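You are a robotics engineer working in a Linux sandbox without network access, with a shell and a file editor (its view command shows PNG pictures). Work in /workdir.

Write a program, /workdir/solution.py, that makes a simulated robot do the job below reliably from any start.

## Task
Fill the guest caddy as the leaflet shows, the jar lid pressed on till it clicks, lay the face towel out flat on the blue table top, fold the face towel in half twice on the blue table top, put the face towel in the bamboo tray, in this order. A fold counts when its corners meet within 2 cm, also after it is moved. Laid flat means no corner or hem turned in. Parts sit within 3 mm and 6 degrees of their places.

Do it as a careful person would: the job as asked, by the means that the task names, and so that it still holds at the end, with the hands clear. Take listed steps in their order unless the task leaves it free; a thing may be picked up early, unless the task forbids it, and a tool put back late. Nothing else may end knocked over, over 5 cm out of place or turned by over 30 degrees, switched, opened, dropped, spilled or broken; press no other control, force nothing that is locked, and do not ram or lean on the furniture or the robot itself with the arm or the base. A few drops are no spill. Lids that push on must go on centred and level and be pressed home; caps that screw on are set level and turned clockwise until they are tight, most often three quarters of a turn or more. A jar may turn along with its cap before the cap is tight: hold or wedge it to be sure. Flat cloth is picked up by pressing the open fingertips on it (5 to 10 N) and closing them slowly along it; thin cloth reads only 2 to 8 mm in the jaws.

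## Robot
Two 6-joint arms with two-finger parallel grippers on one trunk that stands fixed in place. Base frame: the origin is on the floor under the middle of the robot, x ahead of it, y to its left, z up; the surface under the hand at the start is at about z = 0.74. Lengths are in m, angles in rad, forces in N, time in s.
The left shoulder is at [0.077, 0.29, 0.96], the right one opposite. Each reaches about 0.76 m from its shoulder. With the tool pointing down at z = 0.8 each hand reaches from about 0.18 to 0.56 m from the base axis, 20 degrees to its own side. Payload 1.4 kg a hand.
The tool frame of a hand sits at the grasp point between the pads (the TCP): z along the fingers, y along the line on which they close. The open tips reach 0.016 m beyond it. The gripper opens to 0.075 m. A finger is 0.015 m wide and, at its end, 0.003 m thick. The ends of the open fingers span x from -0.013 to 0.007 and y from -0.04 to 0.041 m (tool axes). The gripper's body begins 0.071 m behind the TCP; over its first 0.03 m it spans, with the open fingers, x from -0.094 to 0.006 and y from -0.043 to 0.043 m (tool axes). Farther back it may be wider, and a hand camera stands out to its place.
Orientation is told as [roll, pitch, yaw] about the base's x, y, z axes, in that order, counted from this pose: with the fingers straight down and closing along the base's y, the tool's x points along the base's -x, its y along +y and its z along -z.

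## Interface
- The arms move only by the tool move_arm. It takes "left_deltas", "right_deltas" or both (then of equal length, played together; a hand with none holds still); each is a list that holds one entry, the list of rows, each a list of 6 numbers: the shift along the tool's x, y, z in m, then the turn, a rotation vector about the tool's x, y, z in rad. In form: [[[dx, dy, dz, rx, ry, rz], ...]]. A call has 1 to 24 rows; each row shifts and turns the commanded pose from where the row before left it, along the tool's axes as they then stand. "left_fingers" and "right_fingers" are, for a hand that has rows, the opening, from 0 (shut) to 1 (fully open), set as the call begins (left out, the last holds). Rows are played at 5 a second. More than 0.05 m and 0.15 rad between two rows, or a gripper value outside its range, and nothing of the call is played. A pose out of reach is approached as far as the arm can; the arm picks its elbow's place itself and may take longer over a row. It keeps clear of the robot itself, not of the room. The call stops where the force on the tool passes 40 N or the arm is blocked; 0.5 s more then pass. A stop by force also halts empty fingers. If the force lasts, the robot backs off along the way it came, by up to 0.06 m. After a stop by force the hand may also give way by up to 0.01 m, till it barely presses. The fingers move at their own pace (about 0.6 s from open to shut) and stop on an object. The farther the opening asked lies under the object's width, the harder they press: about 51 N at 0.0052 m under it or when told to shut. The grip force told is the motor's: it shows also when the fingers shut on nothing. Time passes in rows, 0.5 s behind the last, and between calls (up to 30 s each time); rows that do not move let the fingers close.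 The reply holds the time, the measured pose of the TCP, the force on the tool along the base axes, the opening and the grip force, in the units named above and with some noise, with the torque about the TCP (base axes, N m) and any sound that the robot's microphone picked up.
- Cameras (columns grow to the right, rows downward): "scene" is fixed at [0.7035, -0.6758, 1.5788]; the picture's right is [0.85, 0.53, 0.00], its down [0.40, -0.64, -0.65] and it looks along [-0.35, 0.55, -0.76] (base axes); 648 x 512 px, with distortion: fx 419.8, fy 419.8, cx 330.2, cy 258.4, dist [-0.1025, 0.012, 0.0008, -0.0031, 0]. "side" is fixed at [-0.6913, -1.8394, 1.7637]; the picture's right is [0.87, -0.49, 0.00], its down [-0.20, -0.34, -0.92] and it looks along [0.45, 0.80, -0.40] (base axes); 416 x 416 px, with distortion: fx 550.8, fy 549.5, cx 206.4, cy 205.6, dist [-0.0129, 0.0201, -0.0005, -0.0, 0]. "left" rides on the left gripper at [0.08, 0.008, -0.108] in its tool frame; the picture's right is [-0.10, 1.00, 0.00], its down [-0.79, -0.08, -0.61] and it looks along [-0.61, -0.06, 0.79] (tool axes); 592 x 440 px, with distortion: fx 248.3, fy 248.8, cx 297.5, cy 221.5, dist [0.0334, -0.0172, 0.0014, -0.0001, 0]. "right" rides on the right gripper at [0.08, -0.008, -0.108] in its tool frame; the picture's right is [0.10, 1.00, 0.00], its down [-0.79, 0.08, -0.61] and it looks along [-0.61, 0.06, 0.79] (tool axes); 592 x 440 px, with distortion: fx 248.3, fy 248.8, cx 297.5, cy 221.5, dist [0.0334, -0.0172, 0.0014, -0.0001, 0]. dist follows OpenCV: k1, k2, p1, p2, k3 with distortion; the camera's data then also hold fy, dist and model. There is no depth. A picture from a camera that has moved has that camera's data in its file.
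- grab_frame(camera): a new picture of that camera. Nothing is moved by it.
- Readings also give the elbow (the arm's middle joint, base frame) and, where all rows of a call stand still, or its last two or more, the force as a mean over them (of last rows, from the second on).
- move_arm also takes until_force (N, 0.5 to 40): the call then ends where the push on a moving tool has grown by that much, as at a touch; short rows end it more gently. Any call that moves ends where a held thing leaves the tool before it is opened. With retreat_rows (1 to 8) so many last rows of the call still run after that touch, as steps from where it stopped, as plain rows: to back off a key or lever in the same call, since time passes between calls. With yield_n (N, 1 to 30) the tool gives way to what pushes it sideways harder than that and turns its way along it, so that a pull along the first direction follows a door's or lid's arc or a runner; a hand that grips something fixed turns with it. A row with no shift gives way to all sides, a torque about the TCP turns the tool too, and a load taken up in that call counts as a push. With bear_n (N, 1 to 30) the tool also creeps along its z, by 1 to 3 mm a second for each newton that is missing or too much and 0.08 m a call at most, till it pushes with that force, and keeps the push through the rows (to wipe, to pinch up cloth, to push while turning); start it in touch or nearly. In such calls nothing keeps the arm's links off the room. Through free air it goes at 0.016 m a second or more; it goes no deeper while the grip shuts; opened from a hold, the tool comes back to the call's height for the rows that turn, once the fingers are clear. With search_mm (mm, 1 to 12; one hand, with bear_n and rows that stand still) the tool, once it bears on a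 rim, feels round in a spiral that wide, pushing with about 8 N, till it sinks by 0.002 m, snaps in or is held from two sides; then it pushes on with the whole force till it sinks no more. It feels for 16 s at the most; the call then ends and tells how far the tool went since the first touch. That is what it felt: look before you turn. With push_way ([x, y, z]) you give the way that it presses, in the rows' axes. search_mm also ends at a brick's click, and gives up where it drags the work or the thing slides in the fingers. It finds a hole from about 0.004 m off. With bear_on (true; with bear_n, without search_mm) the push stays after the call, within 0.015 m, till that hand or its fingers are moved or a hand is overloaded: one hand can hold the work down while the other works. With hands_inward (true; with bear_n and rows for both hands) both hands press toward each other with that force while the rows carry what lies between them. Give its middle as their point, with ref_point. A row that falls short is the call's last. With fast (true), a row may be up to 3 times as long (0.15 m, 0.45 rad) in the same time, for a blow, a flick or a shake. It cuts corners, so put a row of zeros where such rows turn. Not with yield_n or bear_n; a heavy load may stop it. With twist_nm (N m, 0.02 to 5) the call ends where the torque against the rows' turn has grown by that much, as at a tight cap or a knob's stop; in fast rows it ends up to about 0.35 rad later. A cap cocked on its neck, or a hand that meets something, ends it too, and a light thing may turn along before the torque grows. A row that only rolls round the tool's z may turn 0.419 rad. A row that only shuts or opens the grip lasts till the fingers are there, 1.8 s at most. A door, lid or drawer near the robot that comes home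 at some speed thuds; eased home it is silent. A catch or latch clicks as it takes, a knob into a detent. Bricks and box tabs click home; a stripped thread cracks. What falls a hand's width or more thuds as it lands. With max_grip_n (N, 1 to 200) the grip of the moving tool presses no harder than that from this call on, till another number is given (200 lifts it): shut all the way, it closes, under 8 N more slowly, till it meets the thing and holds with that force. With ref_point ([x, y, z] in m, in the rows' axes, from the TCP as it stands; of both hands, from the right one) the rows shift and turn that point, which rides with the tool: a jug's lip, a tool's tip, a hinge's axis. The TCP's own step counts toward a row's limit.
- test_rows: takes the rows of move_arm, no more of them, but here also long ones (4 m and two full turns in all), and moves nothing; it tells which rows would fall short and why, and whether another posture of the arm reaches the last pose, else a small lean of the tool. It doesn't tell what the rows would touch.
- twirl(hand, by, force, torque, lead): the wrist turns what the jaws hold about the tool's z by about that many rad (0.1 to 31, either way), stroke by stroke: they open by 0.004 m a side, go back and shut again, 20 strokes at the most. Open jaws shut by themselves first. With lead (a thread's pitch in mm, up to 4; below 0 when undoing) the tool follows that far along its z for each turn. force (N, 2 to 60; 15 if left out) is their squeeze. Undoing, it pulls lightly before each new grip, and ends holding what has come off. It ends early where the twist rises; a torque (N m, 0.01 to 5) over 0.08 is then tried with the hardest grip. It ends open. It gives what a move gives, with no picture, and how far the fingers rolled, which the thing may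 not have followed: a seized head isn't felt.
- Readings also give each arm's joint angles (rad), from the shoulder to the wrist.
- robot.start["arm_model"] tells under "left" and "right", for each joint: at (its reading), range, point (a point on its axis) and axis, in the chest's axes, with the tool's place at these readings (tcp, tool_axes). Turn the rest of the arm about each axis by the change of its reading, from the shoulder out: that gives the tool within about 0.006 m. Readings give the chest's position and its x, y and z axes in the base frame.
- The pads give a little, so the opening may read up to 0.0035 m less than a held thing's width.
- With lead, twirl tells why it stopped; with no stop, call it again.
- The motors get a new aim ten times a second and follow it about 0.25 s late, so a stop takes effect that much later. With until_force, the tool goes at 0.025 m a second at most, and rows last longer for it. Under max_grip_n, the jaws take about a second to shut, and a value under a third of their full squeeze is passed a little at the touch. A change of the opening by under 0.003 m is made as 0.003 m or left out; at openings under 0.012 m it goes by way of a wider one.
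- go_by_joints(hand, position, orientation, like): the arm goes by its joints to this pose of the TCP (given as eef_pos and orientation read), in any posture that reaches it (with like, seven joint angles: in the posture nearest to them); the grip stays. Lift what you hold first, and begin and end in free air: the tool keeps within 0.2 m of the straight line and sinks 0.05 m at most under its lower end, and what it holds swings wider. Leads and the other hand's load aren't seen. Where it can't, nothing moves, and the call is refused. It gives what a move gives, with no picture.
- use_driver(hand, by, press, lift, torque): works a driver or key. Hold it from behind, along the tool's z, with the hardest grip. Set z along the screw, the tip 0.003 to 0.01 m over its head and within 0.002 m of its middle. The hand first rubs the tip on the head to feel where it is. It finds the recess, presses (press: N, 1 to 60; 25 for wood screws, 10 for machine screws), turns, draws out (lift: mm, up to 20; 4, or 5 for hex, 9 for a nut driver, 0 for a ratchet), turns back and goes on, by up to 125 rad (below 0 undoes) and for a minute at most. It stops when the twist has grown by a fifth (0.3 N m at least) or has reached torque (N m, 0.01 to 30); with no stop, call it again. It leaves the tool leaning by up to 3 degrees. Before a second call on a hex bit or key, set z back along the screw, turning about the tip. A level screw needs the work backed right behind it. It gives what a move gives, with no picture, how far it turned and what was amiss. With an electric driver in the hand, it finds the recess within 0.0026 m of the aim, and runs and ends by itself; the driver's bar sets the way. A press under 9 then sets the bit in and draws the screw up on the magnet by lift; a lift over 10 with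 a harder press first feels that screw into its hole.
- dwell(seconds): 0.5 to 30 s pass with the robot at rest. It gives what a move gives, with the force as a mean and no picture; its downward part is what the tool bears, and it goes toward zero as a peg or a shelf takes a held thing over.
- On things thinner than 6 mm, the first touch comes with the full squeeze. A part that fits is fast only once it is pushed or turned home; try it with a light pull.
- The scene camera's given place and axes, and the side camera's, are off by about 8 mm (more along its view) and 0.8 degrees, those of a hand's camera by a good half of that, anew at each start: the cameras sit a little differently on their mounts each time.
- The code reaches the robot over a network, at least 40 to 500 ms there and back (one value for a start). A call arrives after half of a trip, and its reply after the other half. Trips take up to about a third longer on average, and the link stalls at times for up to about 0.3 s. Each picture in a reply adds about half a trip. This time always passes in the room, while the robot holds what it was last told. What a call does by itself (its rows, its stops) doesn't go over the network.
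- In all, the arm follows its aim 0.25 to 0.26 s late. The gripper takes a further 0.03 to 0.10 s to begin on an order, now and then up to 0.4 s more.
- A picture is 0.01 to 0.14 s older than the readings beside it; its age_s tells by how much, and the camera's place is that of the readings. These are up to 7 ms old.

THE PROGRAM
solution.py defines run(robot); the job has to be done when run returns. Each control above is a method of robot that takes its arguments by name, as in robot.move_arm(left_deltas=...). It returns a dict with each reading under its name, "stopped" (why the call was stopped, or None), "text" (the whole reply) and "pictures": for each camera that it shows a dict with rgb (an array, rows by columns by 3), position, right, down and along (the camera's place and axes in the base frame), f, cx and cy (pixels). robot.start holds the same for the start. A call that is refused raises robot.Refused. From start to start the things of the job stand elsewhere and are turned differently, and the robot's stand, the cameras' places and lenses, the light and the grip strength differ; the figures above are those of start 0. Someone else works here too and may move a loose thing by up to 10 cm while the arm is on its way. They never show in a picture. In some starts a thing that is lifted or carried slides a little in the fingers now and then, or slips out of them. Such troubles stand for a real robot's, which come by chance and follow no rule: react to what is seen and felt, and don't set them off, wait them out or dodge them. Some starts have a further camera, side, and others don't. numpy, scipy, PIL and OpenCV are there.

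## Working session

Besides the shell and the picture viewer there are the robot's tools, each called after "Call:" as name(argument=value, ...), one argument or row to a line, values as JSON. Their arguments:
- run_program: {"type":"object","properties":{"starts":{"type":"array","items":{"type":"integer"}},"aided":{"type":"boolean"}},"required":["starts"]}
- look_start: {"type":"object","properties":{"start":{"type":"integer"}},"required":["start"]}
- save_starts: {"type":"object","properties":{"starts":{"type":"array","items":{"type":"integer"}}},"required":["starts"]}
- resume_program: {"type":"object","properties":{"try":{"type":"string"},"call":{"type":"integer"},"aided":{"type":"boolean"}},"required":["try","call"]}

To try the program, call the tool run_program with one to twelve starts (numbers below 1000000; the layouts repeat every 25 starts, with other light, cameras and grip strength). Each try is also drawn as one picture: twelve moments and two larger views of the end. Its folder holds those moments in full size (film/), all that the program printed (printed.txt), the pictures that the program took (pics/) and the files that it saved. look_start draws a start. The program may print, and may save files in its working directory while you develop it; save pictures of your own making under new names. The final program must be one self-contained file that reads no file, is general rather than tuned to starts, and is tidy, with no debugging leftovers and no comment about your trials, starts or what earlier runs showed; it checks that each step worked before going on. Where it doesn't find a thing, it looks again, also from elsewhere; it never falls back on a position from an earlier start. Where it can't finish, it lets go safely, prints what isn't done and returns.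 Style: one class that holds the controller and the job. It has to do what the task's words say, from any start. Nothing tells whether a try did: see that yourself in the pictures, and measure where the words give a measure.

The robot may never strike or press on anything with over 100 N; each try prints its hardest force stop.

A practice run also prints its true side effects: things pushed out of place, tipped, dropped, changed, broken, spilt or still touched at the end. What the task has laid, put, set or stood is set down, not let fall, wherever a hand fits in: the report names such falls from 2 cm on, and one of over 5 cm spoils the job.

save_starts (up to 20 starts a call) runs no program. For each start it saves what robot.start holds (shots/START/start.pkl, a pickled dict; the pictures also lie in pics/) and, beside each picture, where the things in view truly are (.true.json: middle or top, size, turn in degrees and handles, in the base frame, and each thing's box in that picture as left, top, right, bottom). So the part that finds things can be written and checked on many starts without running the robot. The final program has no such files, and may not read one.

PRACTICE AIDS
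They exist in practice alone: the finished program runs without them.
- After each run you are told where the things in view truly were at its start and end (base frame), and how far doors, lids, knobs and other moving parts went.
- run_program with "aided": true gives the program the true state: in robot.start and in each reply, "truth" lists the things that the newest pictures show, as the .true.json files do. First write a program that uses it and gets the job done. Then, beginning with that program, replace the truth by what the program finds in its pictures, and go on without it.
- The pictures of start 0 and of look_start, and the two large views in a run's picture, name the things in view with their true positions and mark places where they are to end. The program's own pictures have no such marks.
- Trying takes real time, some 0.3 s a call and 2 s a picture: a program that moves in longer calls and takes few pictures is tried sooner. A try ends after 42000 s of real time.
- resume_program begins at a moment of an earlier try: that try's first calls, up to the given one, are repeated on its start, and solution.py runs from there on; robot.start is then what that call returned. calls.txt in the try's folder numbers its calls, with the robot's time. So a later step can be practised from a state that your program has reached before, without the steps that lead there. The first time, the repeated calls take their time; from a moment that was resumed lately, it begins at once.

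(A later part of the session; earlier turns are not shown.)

```bash
cd /workdir/dev; python g4.py 079 | cut -c1-200; python g8.py 079; ./seq.sh 079
```

```text
581@96  wipe0 sk -5 off[-1,-7] j3.8,3.2 R[6,-2]    L[7,-3]    | S0/25 j4.2 (37,[[6,4,-1],[-2,-21,16]],[3,7,20,21]) g
590@180 wipe0 sk  1 off[3,-1]  j4.6,4.6 R[6,3]     L[3,3]     | S4/50 j4.3 (30,[[5,0,0],[4,-4,26]],[3,8,23,21]) g
590@382 wipe0 sk -7 off[2,-5]  j4.0,4.0 R[21,7]    L[11,10]   | S0/25 j4.3 (37,[[23,23,8],[12,-25,7]],[3,3,3,32]) g
615@171 wipe0 sk  0 off[-2,-3] j3.8,3.8 R[2,-4]    L[6,-6]    | S0/25 j4.2 (23,[[5,23,16],[-2,-4,10]],[3,9,9,20]) g
631@47  wipe0 sk  6 off[0,-6]  j3.9,3.2 R[137,-60] L[-1,22]   | S4/50 j (262,[[139,86,71],[-59,166,194]],[3,3,8,7]) g
631@200 wipe0 sk  1 off[-2,0]  j3.9,3.2 R[6,0]     L[6,-1]    | S0/25 j4.0 (31,[[6,12,4],[0,-5,26]],[3,13,19,20]) g
656@71  wipe0 sk -5 off[0,0]   j3.5,3.8 R[11,-4]   L[7,-3]    | S4/25 j7.8 (29,[[13,14,8],[-3,1,25]],[3,8,30,38]) g
665@397 wipe0 sk  0 off[0,0]   j4.1,4.6 R[6,4]     L[0,4]     | S0/25 j3.6 (235,[[6,6,33],[9,-14,219]],[3,6,13,3]) g
690@222 wipe0 sk  2 off[-2,-3] j4.1,4.6 R[4,-2]    L[8,-3]    | S0/50 j3.8 (31,[[4,-4,-16],[-2,-22,8]],[3,8,3,20]) g
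701@70  wipe0 sk -3 off[-2,2]  j3.7,3.9 R[8,3]     L[2,2]     | S4/50 j8.5 (18,[[8,15,14],[4,-5,11]],[3,4,15,24]) g
701@358 wipe0 sk -8 off[-1,-2] j3.7,3.9 R[8,-3]    L[4,-3]    | S0/25 j4.4 (25,[[8,-4,-8],[-4,-17,8]],[3,9,15,21]) g
556@105 wipe1 sk -2 off[0,-1]  j3.9,3.1 R[5,-5]    L[7,-4]    | S0/50 j4.2 (17,[[6,12,7],[-5,-6,10]],[3,9,22,23]) g
556@422 wipe1 sk -4 off[-2,-5] j3.9,3.9 R[6,-4]    L[5,-5]    | S4/25 j9.1 (16,[[6,4,0],[-3,-9,6]],[3,8,16,31]) g
581@266 wipe1 sk -3 off[-3,3]  j4.0,3.5 R[6,-1]    L[5,-3]    | S4/25 j4.5 (40,[[7,6,4],[4,0,39]],[3,11,27,22]) g
590@48  wipe1 sk 10 off[-7,-1] j4.0,4.0 R[17,12]   L[3,8]     | S0/50 j3.3 (53,[[16,13,13],[14,-5,47]],[3,3,8,21]) g
606@46  wipe1 sk 10 off[-2,-5] j4.0,3.7 R[9,11]    L[6,5]     | S0/50 j4.0 (34,[[8,14,5],[10,-10,23]],[3,5,6,31]) g
606@257 wipe1 sk  2 off[-1,6]  j3.0,3.7 R[3,-1]    L[6,-1]    | S0/25 j4.0 (20,[[4,-1,-4],[-1,-13,6]],[3,9,15,24]) g
615@47  wipe1 sk 10 off[-1,4]  j4.9,4.2 R[3,5]     L[3,4]     | S0/50 j5.3 (65,[[2,9,17],[6,-10,54]],[3,8,8,23]) g
615@398 wipe1 sk -7 off[4,-7]  j4.2,4.2 R[4,-2]    L[5,-1]    | S0/25 j4.9 (28,[[5,-4,-5],[0,-18,11]],[3,8,24,24]) g
631@456 wipe1 sk -4 off[3,0]   j3.7,3.7 R[7,-6]    L[5,-2]    | S0/25 j4.8 (30,[[8,3,-3],[-4,-16,13]],[3,8,20,20]) g
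640@73  wipe1 sk  0 off[2,-1]  j3.4,3.7 R[11,20]   L[-18,16] 
640@234 wipe1 sk -3 off[0,-3]  j3.9,4.8 R[5,-2]    L[5,-3]    | S4/25 j8.2 (35,[[5,-10,-10],[1,-7,28]],[3,8,25,21]) g
656@268 wipe1 sk  4 off[0,-3]  j3.5,3.8 R[12,-3]   L[6,1]     | S4/25 j4.3 (38,[[16,10,4],[5,-1,36]],[3,8,22,21]) g
665@110 wipe1 sk  1 off[1,1]   j4.2,4.5 R[9,20]    L[-28,18] 
681@98  wipe1 sk  0 off[1,0]   j3.8,3.2 R[6,-2]    L[8,-2]    | S0/25 j3.8 (37,[[7,17,20],[-2,3,31]],[3,7,23,25]) g
681@331 wipe1 sk  0 off[-2,-2] j3.8,3.8 R[10,-3]   L[5,-3]    | S0/25 j3.8 (28,[[10,10,5],[-3,-12,15]],[3,8,17,20]) g
690@48  wipe1 sk  8 off[-1,2]  j4.1,3.6 R[9,9]     L[5,4]     | S0/50 j4.3 (26,[[10,7,5],[14,-3,22]],[3,7,9,28]) g
690@470 wipe1 sk  3 off[1,-3]  j3.8,3.6 R[6,2]     L[8,-1]    | S4/25 j8.2 (16,[[6,3,-5],[2,-9,5]],[3,8,27,30]) g
701@254 wipe1 sk -2 off[-4,-4] j3.9,3.9 R[9,0]     L[5,2]    
556@463 0 diag   a0 r0.30 d15 j11.2 w16>12  f[6,4,0]      >[6,6,2]        o[-3,-9,6]    >[-7,-11,0]     z[3,7,13,24] 
590@428 0 diag   a0 r0.30 d15 j 4.0 w36>26  f[23,23,8]    >[15,-7,-3]     o[12,-25,7]   >[16,1,11]      z[3,4,8,27] TROUBLE carry missed a layer of the towel; 
615@441 0 diag   a0 r0.30 d15 j 4.2 w28>36  f[5,-4,-5]    >[2,-11,-34]    o[0,-18,11]   >[1,-13,6]      z[3,9,21,26] was bl; STOP stopped in row 2 (right hand): the arm was blocked; the; 
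640@302 1 diag   a0 r0.30 d15 j10.2 w23>24  f[7,6,4]      >[3,-3,1]       o[-1,-14,9]   >[-2,-14,10]    z[3,8,12,25] d; the; TROUBLE carry stopped in row 2 (right hand): the arm was blo; 
656@337 1 diag   a0 r0.30 d15 j 9.6 w24>20  f[19,13,4]    >[15,13,3]      o[0,-6,17]    >[-4,-4,13]     z[3,7,13,21] 
681@194 2 diag   a0 r0.30 d15 j 8.8 w35>40  f[-1,16,23]   >[-3,15,24]     o[-3,1,23]    >[-5,2,25]      z[3,8,19,28] 
681@417 2 diag   a0 r0.30 d15 j 8.4 w20>24  f[3,2,5]      >[5,3,-1]       o[-12,-20,-2] >[-19,-24,-11]  z[3,5,15,27] 
690@91  0 diag   a0 r0.30 d15 j 8.2 w25>30  f[10,7,5]     >[0,-26,-20]    o[14,-3,22]   >[-1,-16,9]     z[25,31,24,46] ed; th; TROUBLE carry stopped in row 16 (right hand): the arm was bl; 
701@114 0 diag   a0 r0.30 d15 j 9.4 w17>16  f[8,15,14]    >[5,6,9]        o[4,-5,11]    >[1,-4,12]      z[3,8,13,23] 
701@135 1 diag   a0 r0.30 d15 j10.8 w16>18  f[5,6,9]      >[-1,-2,2]      o[1,-4,12]    >[-1,-4,14]     z[3,8,14,23] 
590@225 0 diag   a0 r0.50 d15 j 9.2 w30>74  f[5,0,0]      >[-22,-55,-54]  o[4,-4,26]    >[13,31,52]     z[54,62,36,23] ed; th; TROUBLE carry stopped in row 17 (right hand): the arm was bl; 
640@276 0 diag   a0 r0.50 d15 j10.7 w35>23  f[5,-10,-10]  >[7,6,4]        o[1,-7,28]    >[-1,-14,9]     z[3,8,18,22] STOP stopped in row 3 (right hand): the held thing left the ; 
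656@114 0 diag   a0 r0.50 d15 j 9.6 w28>24  f[13,14,8]    >[18,22,20]     o[-3,1,25]    >[-10,-10,3]    z[3,3,12,30] 
681@167 1 diag   a0 r0.50 d15 j 8.4 w38>35  f[-1,15,20]   >[-1,16,23]     o[-4,-1,28]   >[-3,1,23]      z[3,8,18,26] 
701@156 2 diag   a0 r0.50 d15 j11.3 w18>18  f[-1,-2,2]    >[0,-2,2]       o[-1,-4,14]   >[-4,-8,10]     z[3,8,13,24] 
701@454 2 diag   a0 r0.50 d15 j 9.0 w23>90  f[6,0,-1]     >[18,16,16]     o[-18,-23,-3] >[-89,-87,-66]  z[3,3,10,19] 
556@507 2 open   a25 r0.30 d15 j10.9 w22>24  f[-3,-4,-6]   >[-7,-12,-12]   o[-19,-22,-6] >[-17,-21,-10]  z[3,3,7,29] 
590@452 1 open   a25 r0.30 d15 j 9.2 w26>17  f[15,-7,-3]   >[13,6,1]       o[16,1,11]    >[-6,-16,0]     z[10,12,6,36] 
606@120 1 open   a25 r0.30 d15 j 8.5 w29>33  f[-2,16,11]   >[-4,8,5]       o[-13,-25,2]  >[-13,-33,-7]   z[3,10,3,26] STOP stopped in row 3 (right hand): the held thing left the ; 
656@361 2 open   a25 r0.30 d15 j12.2 w20>41  f[15,13,3]    >[12,17,24]     o[-4,-4,13]   >[-15,-2,25]    z[3,3,12,22] 
690@265 0 open   a25 r0.30 d15 j 8.4 w31>29  f[4,-4,-16]   >[6,-14,-20]    o[-2,-22,8]   >[10,-11,-2]    z[9,20,4,34] 
701@394 0 open   a25 r0.30 d15 j10.1 w25>17  f[8,-4,-8]    >[0,-12,-5]     o[-4,-17,8]   >[-13,-13,2]    z[3,3,8,30] 
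556@144 0 open   a25 r0.50 d15 j12.5 w16>22  f[6,12,7]     >[9,10,21]      o[-5,-6,10]   >[-3,-11,7]     z[3,8,12,26] 
556@166 1 open   a25 r0.50 d15 j11.7 w22>27  f[9,10,21]    >[15,13,27]     o[-3,-11,7]   >[-9,-19,-5]    z[3,4,7,23] 
556@191 2 open   a25 r0.50 d15 j12.0 w27>22  f[15,13,27]   >[10,8,19]      o[-9,-19,-5]  >[-13,-21,-11]  z[3,3,4,22] 
581@138 0 open   a25 r0.50 d15 j13.1 w37>26  f[6,4,-1]     >[12,5,3]       o[-2,-21,16]  >[4,-10,16]     z[3,3,23,31] 
581@310 0 open   a25 r0.50 d15 j11.8 w39>37  f[7,6,4]      >[8,9,12]       o[4,0,39]     >[1,-3,34]      z[3,7,26,29] 
631@242 0 open   a25 r0.50 d15 j11.8 w31>25  f[6,12,4]     >[8,13,10]      o[0,-5,26]    >[-4,-11,14]    z[3,7,11,23] 
631@288 2 open   a25 r0.50 d15 j12.0 w23>24  f[10,19,10]   >[14,22,17]     o[-3,-2,20]   >[-8,-11,11]    z[3,4,9,22] 
656@311 0 open   a25 r0.50 d15 j13.0 w37>24  f[16,10,4]    >[19,13,4]      o[5,-1,36]    >[0,-6,17]      z[3,8,19,25] 
681@394 1 open   a25 r0.50 d15 j10.1 w21>20  f[3,9,6]      >[3,2,5]        o[-6,-20,1]   >[-12,-20,-2]   z[3,3,6,24] 
581@334 1 open   a40 r0.30 d15 j11.0 w37>42  f[8,9,12]     >[10,15,21]     o[1,-3,34]    >[-15,-22,20]   z[12,20,31,29] STOP stopped in row 3 (right hand): the held thing left the ; 
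606@301 0 open   a40 r0.30 d15 j 7.5 w20>250 f[4,-1,-4]    >[-186,-218,-179] o[-1,-13,6]   >[-99,-123,-88] z[3,12,21,33] TROUBLE carry a layer of the towel has slipped out; 
615@459 1 open   a40 r0.30 d15 j10.6 w36>30  f[2,-11,-34]  >[0,-18,-27]    o[1,-13,6]    >[-5,-10,10]    z[3,7,13,31] 
631@525 1 open   a40 r0.30 d15 j 9.5 w23>81  f[-8,9,-6]    >[-52,-32,-46]  o[-17,-21,-3] >[-63,-64,-48]  z[3,3,19,22] 
656@161 2 open   a40 r0.30 d15 j11.3 w27>19  f[18,25,24]   >[-1,5,8]       o[-14,-11,4]  >[-18,-18,-1]   z[3,3,8,26] 
681@140 0 open   a40 r0.30 d15 j13.3 w36>38  f[7,17,20]    >[-1,15,20]     o[-2,3,31]    >[-4,-1,28]     z[3,8,20,26] 
690@291 1 open   a40 r0.30 d15 j10.3 w29>35  f[6,-14,-20]  >[-5,-28,-31]   o[10,-11,-2]  >[-7,-22,-2]    z[3,10,9,27] 
701@420 1 open   a40 r0.30 d15 j14.3 w17>23  f[0,-12,-5]   >[6,0,-1]       o[-13,-13,2]  >[-18,-23,-3]   z[3,3,5,23] 
615@485 2 open   a40 r0.50 d15 j12.2 w30>27  f[0,-18,-27]  >[-2,-16,-27]   o[-5,-10,10]  >[-10,-17,1]    z[3,4,11,28] 
556@484 1 open   a60 r0.30 d15 j11.7 w12>22  f[6,6,2]      >[-3,-4,-6]     o[-7,-11,0]   >[-19,-22,-6]   z[3,3,8,24] 
590@479 2 open   a60 r0.30 d15 j13.2 w17>19  f[13,6,1]     >[12,5,1]       o[-6,-16,0]   >[-4,-19,-3]    z[12,16,4,41] 
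615@210 0 open   a60 r0.30 d15 j 8.4 w23>42  f[5,23,16]    >[-15,24,20]    o[-2,-4,10]   >[-40,-29,-23]  z[4,3,3,14] STOP stopped in row 3 (right hand): the held thing left the ; 
631@265 1 open   a60 r0.30 d15 j14.1 w25>23  f[8,13,10]    >[10,19,10]     o[-4,-11,14]  >[-3,-2,20]     z[3,6,10,21] 
631@499 0 open   a60 r0.30 d15 j 9.7 w29>23  f[8,3,-3]     >[-8,9,-6]      o[-4,-16,13]  >[-17,-21,-3]   z[3,3,20,22] STOP stopped in row 3 (right hand): the held thing left the ; 
640@322 2 open   a60 r0.30 d15 j10.9 w24>72  f[3,-3,1]     >[-34,-32,-26]  o[-2,-14,10]  >[-64,-59,-40]  z[3,3,9,20] 
656@138 1 open   a60 r0.30 d15 j12.2 w24>27  f[18,22,20]   >[18,25,24]     o[-10,-10,3]  >[-14,-11,4]    z[3,3,7,25] 
690@318 2 open   a60 r0.30 d15 j 8.4 w35>45  f[-5,-28,-31] >[-14,-31,-39]  o[-7,-22,-2]  >[-21,-33,-22]  z[3,4,4,24] STOP stopped in row 3 (right hand): the held thing left the ; 
690@517 0 open   a60 r0.30 d15 j 8.6 w16>25  f[6,3,-5]     >[-5,-5,-6]     o[2,-9,5]     >[-12,-25,-8]   z[4,3,19,26] STOP stopped in row 3 (right hand): the held thing left the ; 
690@545 1 open   a60 r0.30 d15 j 7.7 w25>54  f[-5,-5,-6]   >[22,26,28]     o[-12,-25,-8] >[-35,-48,-33]  z[2,3,11,19] 
606@93  0 open   a60 r0.50 d15 j11.2 w34>29  f[8,14,5]     >[-2,16,11]     o[10,-10,23]  >[-13,-25,2]    z[3,4,4,23] 
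681@372 0 open   a60 r0.50 d15 j15.0 w28>21  f[10,10,5]    >[3,9,6]        o[-3,-12,15]  >[-6,-20,1]     z[3,9,14,23] 
556: down@34(0.5) tug@35(0.5) lay@65(1.0) lay@91(1.0) f1@121(8,8,7,7) f2@140(w17) carry@162(0.25) carry@184(0.27) carry@209(0.26) down@233(0.38) tug@234(0.38) down@259(0.48) tug@260(0.47) lay@287(0.5) lay@316(0.57) down@356(0.53) tug@357(0.53) lay@382(0.62) lay@411(1.0) f1@437(7,7,7,7) f2@459(w16) carry@480(0.26) carry@503(0.28) carry@525(0.26) down@544(0.36) tug@545(0.36) 
581: down@34(0.49) tug@35(0.49) lay@60(0.97) lay@85(1.0) f1@112(8,6,6,8) f2@134(w37) carry@157(0.23) down@177(0.42) tug@178(0.42) down@203(0.46) tug@204(0.46) lay@231(0.88) lay@256(0.99) f1@282(6,6,6,6) f2@306(w40) carry@327(0.25) carry@353(0.24) down@376(0.38) tug@377(0.38) down@402(0.41) tug@403(0.41) ! lay@423(0.42) down@426(0.42) down@452(0.32) tug@453(0.32) ! lay@466(0.32) down@469(0.32) 
590: lay@38(0.99) f1@64(8,21,21,8) f2@90(w53) down@116(0.38) tug@117(0.38) down@144(0.56) tug@145(0.56) lay@169(1.0) f1@196(7,7,4,4) f2@218(w30) ! down@239(0.21) carry@240(0.21) down@265(0.22) tug@266(0.22) down@290(0.41) tug@291(0.41) down@311(0.51) tug@312(0.51) lay@340(0.86) lay@369(1.0) f1@399(14,14,22,22) f2@421(w37) ! down@444(0.27) carry@445(0.27) carry@472(0.26) carry@499(0.25) down@518(0.25) tug@519(0.25) 
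606: lay@36(0.96) f1@64(7,14,14,7) f2@86(w34) carry@113(0.27) carry@139(0.24) down@161(0.42) tug@162(0.42) lay@189(0.43) lay@217(0.79) lay@246(1.0) f1@274(3,6,6,3) f2@294(w20) ! down@318(0.39) carry@319(0.39) down@341(0.25) tug@342(0.25) down@364(0.41) tug@365(0.41) lay@392(0.63) ! lay@432(0.5) down@436(0.48) lay@464(0.49) 
615: lay@37(0.98) f1@63(5,6,6,5) f2@83(w65) down@106(0.45) tug@107(0.45) lay@136(0.55) lay@160(1.0) f1@186(4,8,8,4) f2@206(w23) carry@229(0.25) down@252(0.41) tug@253(0.41) ! lay@290(0.37) down@293(0.4) down@327(0.42) tug@328(0.42) lay@360(0.87) lay@388(1.0) f1@417(5,5,5,5) f2@437(w28) ! down@454(0.26) carry@455(0.26) carry@478(0.26) carry@505(0.26) down@523(0.33) tug@524(0.33) 
631: lay@36(0.97) f1@66(22,150,150,22) ! f2@82(w262) down@85(0.47) down@106(0.35) tug@107(0.35) down@131(0.55) tug@132(0.55) lay@157(0.77) lay@188(1.0) f1@217(6,6,6,6) f2@238(w31) carry@261(0.27) carry@284(0.27) carry@307(0.27) down@326(0.24) tug@327(0.24) down@351(0.32) tug@352(0.32) lay@392(0.51) lay@421(0.56) lay@446(1.0) f1@474(9,9,5,5) f2@495(w30) carry@518(0.26) carry@545(0.27) down@568(0.33) tug@569(0.33) 
640: lay@34(0.99) lay@62(1.0) f1@90(25,23,23,25) down@112(0.37) tug@113(0.37) lay@138(0.51) lay@163(0.47) lay@192(0.95) lay@223(1.0) f1@251(6,5,5,6) f2@272(w35) carry@295(0.27) ! down@317(0.27) carry@318(0.27) carry@343(0.28) down@366(0.42) tug@367(0.42) lay@394(0.57) lay@422(0.99) 
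656: lay@33(0.97) lay@59(1.0) f1@87(8,12,12,8) f2@110(w29) carry@131(0.28) carry@157(0.26) carry@178(0.27) down@197(0.43) tug@198(0.43) lay@223(0.45) lay@254(0.99) f1@283(12,12,6,6) f2@307(w38) carry@330(0.24) carry@357(0.28) carry@379(0.27) down@396(0.47) tug@397(0.47) down@418(0.34) tug@419(0.34) ! lay@429(0.34) down@432(0.34) ! lay@453(0.29) down@457(0.37) down@480(0.32) tug@481(0.32) lay@510(0.42) 
665: down@38(0.42) tug@39(0.42) lay@71(1.0) lay@96(1.0) f1@126(33,22,22,33) down@151(0.32) tug@152(0.32) down@176(0.44) tug@177(0.44) lay@201(0.49) down@224(0.41) tug@225(0.41) down@244(0.45) tug@245(0.45) lay@299(0.57) lay@328(0.88) lay@355(0.88) lay@384(0.99) f1@416(4,7,7,4) f2@437(w235) down@469(0.38) tug@470(0.38) 
681: down@33(0.45) tug@34(0.45) lay@60(0.99) lay@86(1.0) f1@115(8,8,6,6) f2@133(w37) carry@160(0.27) carry@187(0.28) carry@214(0.28) down@235(0.45) tug@236(0.45) lay@262(0.45) lay@290(0.98) lay@319(0.99) f1@350(6,6,10,10) f2@368(w28) carry@390(0.28) carry@413(0.27) carry@434(0.27) down@453(0.39) tug@454(0.39) lay@479(0.5) lay@505(0.86) 
690: lay@38(0.99) f1@64(6,13,13,6) f2@84(w26) ! down@107(0.26) carry@108(0.26) down@140(0.38) tug@141(0.38) lay@181(0.81) lay@212(1.0) f1@239(4,9,9,4) f2@261(w31) carry@284(0.26) carry@311(0.27) carry@338(0.28) down@362(0.27) tug@363(0.27) lay@389(0.36) lay@421(0.89) lay@460(0.98) f1@489(6,8,8,6) f2@513(w16) carry@538(0.25) carry@565(0.25) 
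701: down@33(0.7) tug@34(0.7) lay@60(0.98) f1@87(3,9,9,3) f2@110(w18) carry@131(0.27) carry@152(0.27) carry@173(0.26) down@190(0.51) tug@191(0.51) lay@217(0.86) lay@243(1.0) f1@269(9,5,5,9) down@292(0.32) tug@293(0.32) lay@323(0.64) lay@347(1.0) f1@372(9,5,5,9) f2@390(w25) carry@413(0.24) carry@440(0.25) carry@474(0.29) down@496(0.41) tug@497(0.41) 
```

```bash
cd /workdir/dev; sed -i "s/        if not m: continue/        if 'VARIANT short' in l: out.append(l.split()[-1][3:])\n        if not m: continue/; s/if m\[2\]=='f2.end': print(s,\*out,/if m[2]=='f2.s1': out.append('j'+m[6].split()[-1])\n            if m[2]=='f2.end': print(s,*out,/" g9.py; python g9.py 079 | sort -k3,3; ./lg.sh 079 'STOP' 200 | grep -v 'left the tool' | head -20
```

```text
581 [-7,3,-3] S0/25 s1:[-4,0,-12]t[14,4,9] j4.2 c2:[-6,4,-11] c3:[-6,8,-9]t[18,-4,9] end:[-5,37,1] TL [4,-21,17]
590 [-11,-10,-3] S0/25 s1:[1,2,-18]t[14,8,21] j4.3 c2:[-5,7,-15] c3:[-6,16,-8]t[21,-9,17] end:[-15,32,29] TL [23,-25,0]
606 [-6,1,-5] S0/25 s1:[-2,-2,-12]t[11,5,18] j4.0 c2:[-1,3,-11] c3:[-2,9,-8]t[12,-9,15] end:[-4,20,9] TL [-1,-13,12]
615 [-5,1,-5] S0/25 s1:[-2,-3,-12]t[12,7,14] j4.9 c2:[-3,3,-12] c3:[-2,9,-9]t[14,-9,18] end:[-1,28,0] TL [-4,-18,21]
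615 [-6,6,-6] S0/25 s1:[-8,-3,-18]t[12,6,14] j4.2 c2:[-10,4,-17] c3:[-11,10,-12]t[16,-6,16] end:[-6,14,11] TL [23,-4,6]
631 [-5,2,-5] S0/25 s1:[0,2,-2]t[11,2,0] j4.8 c2:[-3,0,-1] c3:[-4,0,-1]t[15,2,4] end:[-6,29,0] TL [3,-16,17]
631 [-6,1,-4] S0/25 s1:[-8,-1,-10]t[13,3,8] j4.0 c2:[-9,3,-11] c3:[-9,8,-8]t[18,-4,9] end:[-8,30,1] TL [12,-5,16]
665 [0,-4,-6] S0/25 s1:[5,5,-23]t[6,6,18] j3.6 c2:[8,151,-123] c3:[35,216,-39]t[8,-13,20] end:[27,233,-10] TL [6,-14,10]
681 [-5,3,-4] S0/25 s1:[-2,-4,-20]t[7,7,17] j3.8 c2:[-3,6,-19] c3:[-3,13,-15]t[10,-9,15] end:[-5,28,3] TL [10,-12,14]
681 [-8,2,-5] S0/25 s1:[-9,-2,-7]t[7,4,3] j3.8 c2:[-9,2,-6] c3:[11,15,4]t[9,0,3] end:[4,27,2] TL [17,3,20]
701 [-4,3,-5] S0/25 s1:[5,-4,-21]t[11,8,22] j4.4 c2:[5,6,-22] c3:[6,16,-16]t[13,-16,19] end:[-4,25,6] TL [-4,-17,12]
556 [-7,4,-2] S0/50 s1:[-23,-3,0]t[44,17,10] j4.2 c2:[-25,5,5] c3:[-22,19,12]t[46,-16,2] end:[-5,16,1] TL [12,-6,19]
590 [-3,-8,-5] S0/50 s1:[-6,19,-34]t[19,6,31] j3.3 c2:[6,29,-28] c3:[10,45,-19]t[21,-19,26] end:[0,53,13] TL [13,-5,5]
606 [-6,-5,-5] S0/50 s1:[-12,12,-33]t[34,8,26] j4.0 c2:[-7,19,-24] c3:[-10,20,-9]t[35,-17,18] end:[-9,33,25] TL [14,-10,3]
615 [-3,-4,-6] S0/50 s1:[-7,18,-38]t[22,7,32] j5.3 c2:[23,7,-57] c3:[22,56,-18]t[25,-20,25] end:[7,65,15] TL [9,-10,5]
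690 [-5,-4,-5] S0/50 s1:[-9,11,-33]t[25,14,22] j4.3 c2:[-26,33,-29] c3:[-26,40,8]t[25,-19,8] end:[-2,26,19] TL [7,-3,6]
690 [-8,3,-7] S0/50 s1:[-8,-1,-26]t[31,5,29] j3.8 c2:[-12,24,-37] c3:[-11,39,-12]t[33,-22,18] end:[-11,29,17] TL [-4,-22,0]
556 [-5,5,-4] S4/25 s1:[-4,-10,-15]t[19,15,11] j9.1 c2:[-1,3,-22] c3:[8,23,-16]t[7,-13,18] end:[-4,16,15] TL [4,-9,13]
581 [-5,3,-4] S4/25 s1:[-4,2,-1]t[14,5,3] j4.5 c2:[-5,2,-2] c3:[-5,2,3]t[16,1,4] end:[-2,39,-5] TL [6,0,24]
640 [-5,3,-4] S4/25 s1:[-6,5,-2]t[17,3,-2] j8.2 c2:[-4,2,-5] c3:[-5,4,-3]t[15,0,8] end:[0,35,-4] TL [-10,-7,22]
656 [-6,-1,-7] S4/25 s1:[-6,2,-9]t[19,6,6] j4.3 c2:[-10,10,-17] c3:[-11,17,-10]t[20,-4,9] end:[-6,37,-1] TL [10,-1,19]
656 [-7,3,-4] S4/25 s1:[-7,-2,-8]t[19,6,4] j7.8 c2:[-6,4,-10] c3:[-7,10,-6]t[20,-2,8] end:[-6,23,8] TL [14,1,27]
690 [-8,1,-4] S4/25 s1:[-10,-3,-7]t[13,7,2] j8.2 c2:[-12,0,-7] c3:[-11,4,-7]t[13,2,10] end:[-7,15,3] TL [3,-9,24]
590 [-3,-3,-9] S4/50 s1:[-1,2,-6]t[33,15,2] j4.3 c2:[-7,12,8] c3:[-3,1,11]t[32,8,10] end:[0,30,-2] TL [0,-4,20]
631 [1,-22,-2] S4/50 end:[-15,29,-1] TL [86,166,5]
701 [-2,-2,-6] S4/50 s1:[-4,0,-8]t[44,17,9] j8.5 c2:[-4,5,-10] c3:[-4,10,-3]t[49,3,11] end:[-1,16,9] TL [15,-5,12]
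== 556
== 581
== 590
[235 492] STOP stopped in row 17 (right hand): the arm was blocked; the commanded pose is now the measured one
== 606
== 615
[451 850] STOP stopped in row 14 (right hand): the arm was blocked; the commanded pose is now the measured one
[452 852] STOP stopped in row 2 (right hand): the arm was blocked; the commanded pose is now the measured one
== 631
== 640
[311 756] STOP stopped in row 2 (right hand): the arm was blocked; the commanded pose is now the measured one
== 656
== 665
== 681
== 690
[103 200] STOP stopped in row 16 (right hand): the arm was blocked; the commanded pose is now the measured one
== 701
```

```bash
cd /workdir/dev; ls ../runs/079_start581/pics | sed -n 1,200p | tr '\n' ' ' | cut -c1-1500; echo; grep -n "f2\.\|BITE" ../runs/079_start581/log.txt | cut -c1-220; cat pics.py | head -30
```

```text
000_left.json 000_left.png 000_right.json 000_right.png 000_scene.json 000_scene.png 000_side.json 000_side.png 002_left.json 002_left.png 003_right.json 003_right.png 006_left.json 006_left.png 007_right.json 007_right.png 010_left.json 010_left.png 011_right.json 011_right.png 013_left.json 013_left.png 014_right.json 014_right.png 018_right.json 018_right.png 022_left.json 022_left.png 023_scene.json 023_scene.png 027_right.json 027_right.png 036_scene.json 036_scene.png 042_scene.json 042_scene.png 043_scene.json 043_scene.png 045_right.json 045_right.png 049_left.json 049_left.png 053_right.json 053_right.png 054_scene.json 054_scene.png 057_left.json 057_left.png 058_right.json 058_right.png 065_scene.json 065_scene.png 074_scene.json 074_scene.png 078_right.json 078_right.png 082_left.json 082_left.png 087_right.json 087_right.png 088_scene.json 088_scene.png 091_left.json 091_left.png 092_right.json 092_right.png 097_scene.json 097_scene.png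 104_scene.json 104_scene.png 108_right.json 108_right.png 112_left.json 112_left.png 116_right.json 116_right.png 117_scene.json 117_scene.png 119_left.json 119_left.png 120_right.json 120_right.png 127_scene.json 127_scene.png 135_scene.json 135_scene.png 138_right.json 138_right.png 139_scene.json 139_scene.png 141_right.json 141_right.png 147_scene.json 147_scene.png 149_scene.json 149_scene.png 150_right.json 150_right.png 152_scene.json 152_scene.png 157_scene.json 157_scene.png 159_right.json 159_right.png 160_scene.json 160

57:[124 260] f2.s1 [[455, 102, 745], [529, -146, 743], [535, -145, 747], [459, 103, 757]] open 0.48 near [4, 6, 6, 4] wide 260 [75.0, 4.2] [[447, 95, 748]]
58:[124 260] BITE [32, -19] pitch 0.6
59:[126 264] f2.c2 [[491, -22, 844], [529, -146, 743], [535, -145, 747], [498, -24, 855]] open 0.32 near [7, 6, 6, 7] wide 131 [75.0, 4.2] []
61:[129 267] f2.c3 [[530, -132, 763], [534, -151, 743], [540, -150, 748], [538, -138, 772]] open 0.26 near [10, 6, 6, 10] wide 21 [75.0, 4.2] [[520, -139, 763]]
64:[134 274] f2.end [[527, -138, 761], [532, -153, 743], [538, -153, 747], [542, -172, 760]] open 0.27 near [16, 6, 6, 19] wide 37 [75.0, 24.2] []
71:[148 290] BITE [48, 26] pitch 0.15
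135:[296 618] f2.s1 [[526, -154, 743], [448, 93, 752], [452, 92, 753], [533, -148, 752]] open 0.49 near [9, 4, 4, 9] wide 259 [75.0, 4.5] [[440, 83, 750]]
136:[296 618] BITE [43, -27] pitch 0.45
137:[298 622] f2.c2 [[526, -154, 743], [482, -22, 848], [487, -23, 850], [533, -148, 752]] open 0.33 near [9, 5, 5, 9] wide 139 [75.0, 4.2] []
139:[301 625] f2.c3 [[526, -155, 743], [515, -121, 769], [520, -122, 766], [532, -149, 752]] open 0.28 near [8, 5, 5, 8] wide 36 [75.0, 4.0] [[505, -127, 762]]
142:[306 632] f2.end [[526, -157, 743], [519, -118, 762], [532, -155, 767], [532, -151, 751]] open 0.29 near [6, 35, 4, 4] wide 40 [75.0, 24.0] []
149:[318 648] BITE [47, 31] pitch 0.15
162:[344 697] BITE [48, 41] pitch 0.0
# usage: pics.py run cols scale crop(x0,y0,x1,y1 or -) call numbers (my own count) or run:number
from lib import *
r,cols,sc,crop=sys.argv[1:5]; crop=None if crop=='-' else [int(x) for x in crop.split(',')]
ims=[];labs=[];C={}
for n in sys.argv[5:]:
    rr,n=(n.split(':') if ':' in n else (r,n))
    if rr not in C: C[rr]=run_log(rr)['calls']
    n=int(n); n=n-1 if n>0 else n
    for c,p in C[rr][n][2]['pictures'].items(): ims.append(bgr(p)); labs.append(f'{rr} {n+1} {c}')
montage(ims,int(cols),'view/a.png',float(sc),crop,labs)
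```

```bash
cd /workdir/dev; python - <<'E'
from lib import *
for r,rng in (('079_start581',(130,150)),('079_start581',(300,320)),('079_start631',(235,250)),('079_start640',(268,282))):
    D=run_log(r)
    print(r,[(i+1,kw['camera']) for i,(n,kw,rr) in enumerate(D['calls']) if n=='grab_frame' and rng[0]<=i+1<=rng[1] and kw['camera']!='scene'])
E
```

```text
079_start581 [(136, 'right'), (140, 'right')]
079_start581 [(308, 'right'), (312, 'right')]
079_start631 [(240, 'right'), (244, 'right')]
079_start640 [(274, 'right'), (278, 'right')]
```

```bash
cd /workdir/dev; python pics.py 079_start581 2 1.3 - 140 312 079_start631:244 079_start640:278
```

```text
(no output)
```

View /workdir/dev/view/a.png

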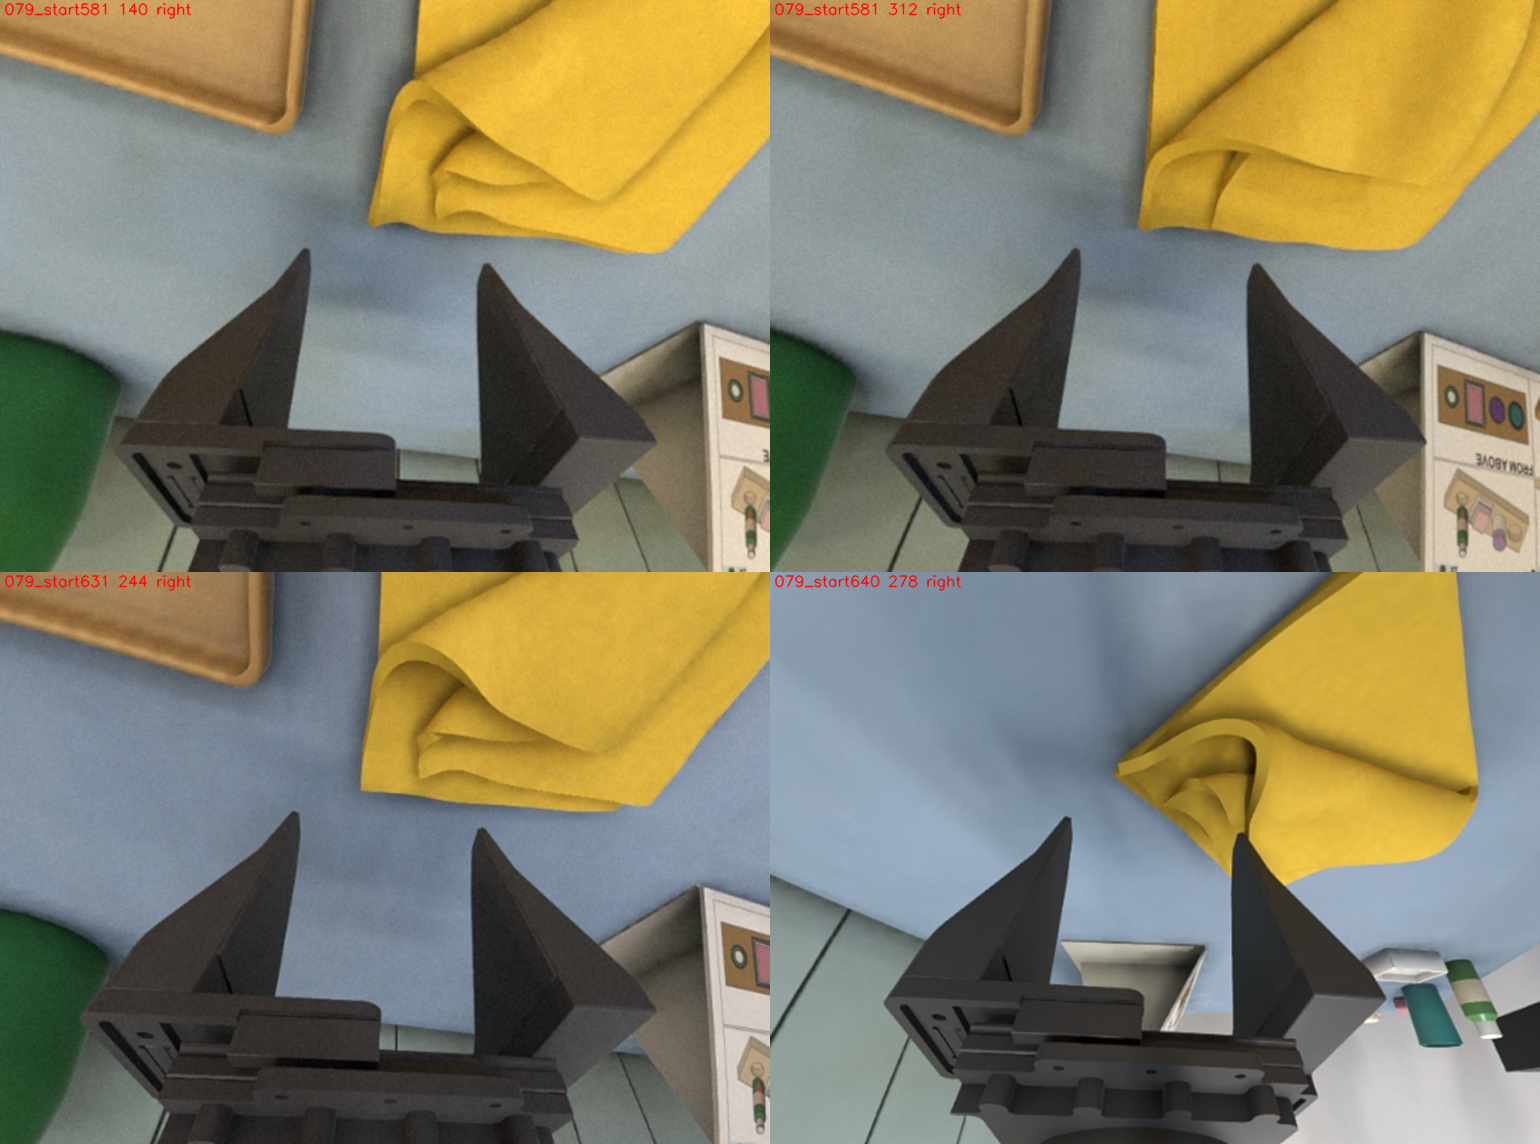

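```bash
cd /workdir/dev; for d in src_old_api src_050 src_054 src_055 src_057 src_066 src_071 src_073; do echo "== $d"; grep -h -A2 "def fold\|def put_in\|def even\|def flip\|def stroke\|def nudge" $d/*towel*.py 2>/dev/null | grep -v "^--" | cut -c1-150 | grep 'def \|"""'; done; for f in x1 x2 x3 x4 x5 x6 x7 x8 x9 x10 x11 x12 x13 x14 x21 x22 x23 x24 x25 x26; do echo "$f: $(head -1 $f.py | cut -c1-160)"; done
```

```text
== src_old_api
    def fold(self, takes, puts, height, sweep=0.01):
        """Takes an edge over to the opposite one, which is sighted just before they meet."""
    def fold_away(self, square, short=0.03, sweep=0.01):
        """The first fold: both hands take the near hem to the far one."""
    def fold_across(self, half, far=0.06):
        """The second fold: the right hand takes the left side to the right one."""
== src_050
    def fold_once(self, flat, square, opening=0.036, aside=0.015):
        """Both hands lift the towel by the middles of its sides and lay it down doubled, its
        crease towards the robot.  Gives the corners where it is to be expected."""
    def fold_again(self, half, square, opening=0.036, roll=0.33, depth=0.03, far=0.06, inside=0.009,
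        """The right hand turns the left half of the doubled towel over onto the right half."""
    def put_in_tray(self, quarter, square, far=0.055, put_roll=0.5, opening=0.052, roll=0.45, depth=0.026):
        """Lifts the folded towel by its open side and draws it out in the tray."""
== src_054
    def fold_once(self, flat, square, opening=0.04):
        """Both hands lift the towel by the middles of its sides and lay it down doubled, its
        crease towards the robot.  Gives the corners where it is to be expected."""
    def fold_again(self, half, square, opening=0.036, roll=0.33, depth=0.03, far=0.06, inside=0.007,
        """The right hand turns the left half of the doubled towel over onto the right half."""
    def put_in_tray(self, quarter, square, far=0.055, put_roll=0.5, opening=0.052, roll=0.45, depth=0.026):
        """Lifts the folded towel by its open side and draws it out in the tray."""
== src_055
    def fold_once(self, flat, square, opening=0.04):
        """Both hands lift the towel by the middles of its sides and lay it down doubled, its
        crease towards the robot.  Gives the corners where it is to be expected."""
    def fold_again(self, half, square, opening=0.048, roll=0.25, deeper=0.006, far=0.05, pushed=0.022,
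        """The right hand turns the left half of the doubled towel over onto the right half."""
    def even_out(self, quarter, square):
        """Lays the folded towel down anew: as it hangs, its layers slide into line."""
    def put_in_tray(self, quarter, square):
== src_057
    def fold_once(self, flat, square):
        """Both hands lift the towel by the middles of its sides and lay it down doubled, its
        crease towards the robot.  Gives the corners where it is to be expected."""
    def fold_again(self, half, square):
        """The right hand turns the left half of the doubled towel over onto the right half."""
    def put_in_tray(self, quarter, square):
        """Draws the folded towel out in the tray, its open side towards the robot."""
== src_066
    def fold_once(self, flat, square):
        """Both hands lift the towel by the middles of its sides and lay it down doubled, its
        crease towards the robot.  Gives the corners where it is to be expected."""
    def fold_again(self, half, square):
        """The right hand turns the left half of the doubled towel over onto the right half."""
    def stroke(self, quarter, *stations):
        """Sets the shut fingers on the folded towel and leads them by stations: how far from where
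        they came down, and how high.  On the way to the second they turn it square to the tray."""
    def put_in_tray(self, quarter, square):
        """Evens the folded towel, lifts it and draws it out in the tray as it lay."""
== src_071
    def fold_once(self, flat, square):
        """Both hands lift the towel by the middles of its sides and lay it down doubled, its
        crease towards the robot.  Gives the corners where it is to be expected."""
    def fold_again(self, half, square):
        """The right hand turns the left half of the doubled towel over onto the right half."""
    def stroke(self, quarter, level, *shifts):
        """Sets the shut fingers lightly on the folded towel, and takes it along by the shifts."""
    def even_out(self, corners, lie, allowed):
        """Where the layers of the folded towel end farther apart than allowed, nudges them against
        the tray's rim, from outside or inside.  Gives the towel's new corners, or else None."""
    def put_in_tray(self, quarter, square):
        """Lifts the folded towel by its open side and draws it out in the tray, that side towards
        the robot."""
== src_073
    def fold_once(self, flat, square):
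        """Both hands lift the towel by the middles of its sides and lay it down doubled, its
        crease towards the robot.  Gives the corners where it is to be expected."""
    def fold_again(self, half, square):
        """The right hand turns the left half of the doubled towel over onto the right half."""
    def put_in_tray(self, quarter, square):
x1: 
x2: 
x3: def main(robot):
x4: def main(robot):
x5: def main(robot):
x6: PATHS = dict(D=((.085, .025), (.08, .01), (-.02, -.035)), E=((.065, .025), (.06, -.005), (-.03, -.04)))
x7: def main(robot):
x8: def main(robot):
x9: def main(robot):
x10: def main(robot):
x11: def main(robot):
x12: def main(robot):
x13: def main(robot):
x14: def main(robot):
x21: GuestCaddyJob.do_towel = lambda J: log('LAG', mm(J.sag['left']), mm(J.lag['left']))
x22: SPOIL = {126: 'f1', 131: 'f2', 140: 'tray'}
x23: # lab: repeated scoops
x24: # whole jobs and towel cycles with randomised scoops
x25: # whole jobs and towel cycles with randomised slants and scoops
x26: # towel cycles: wipes and four-layer scoops with variants, laid back on the table, then the real tray
```

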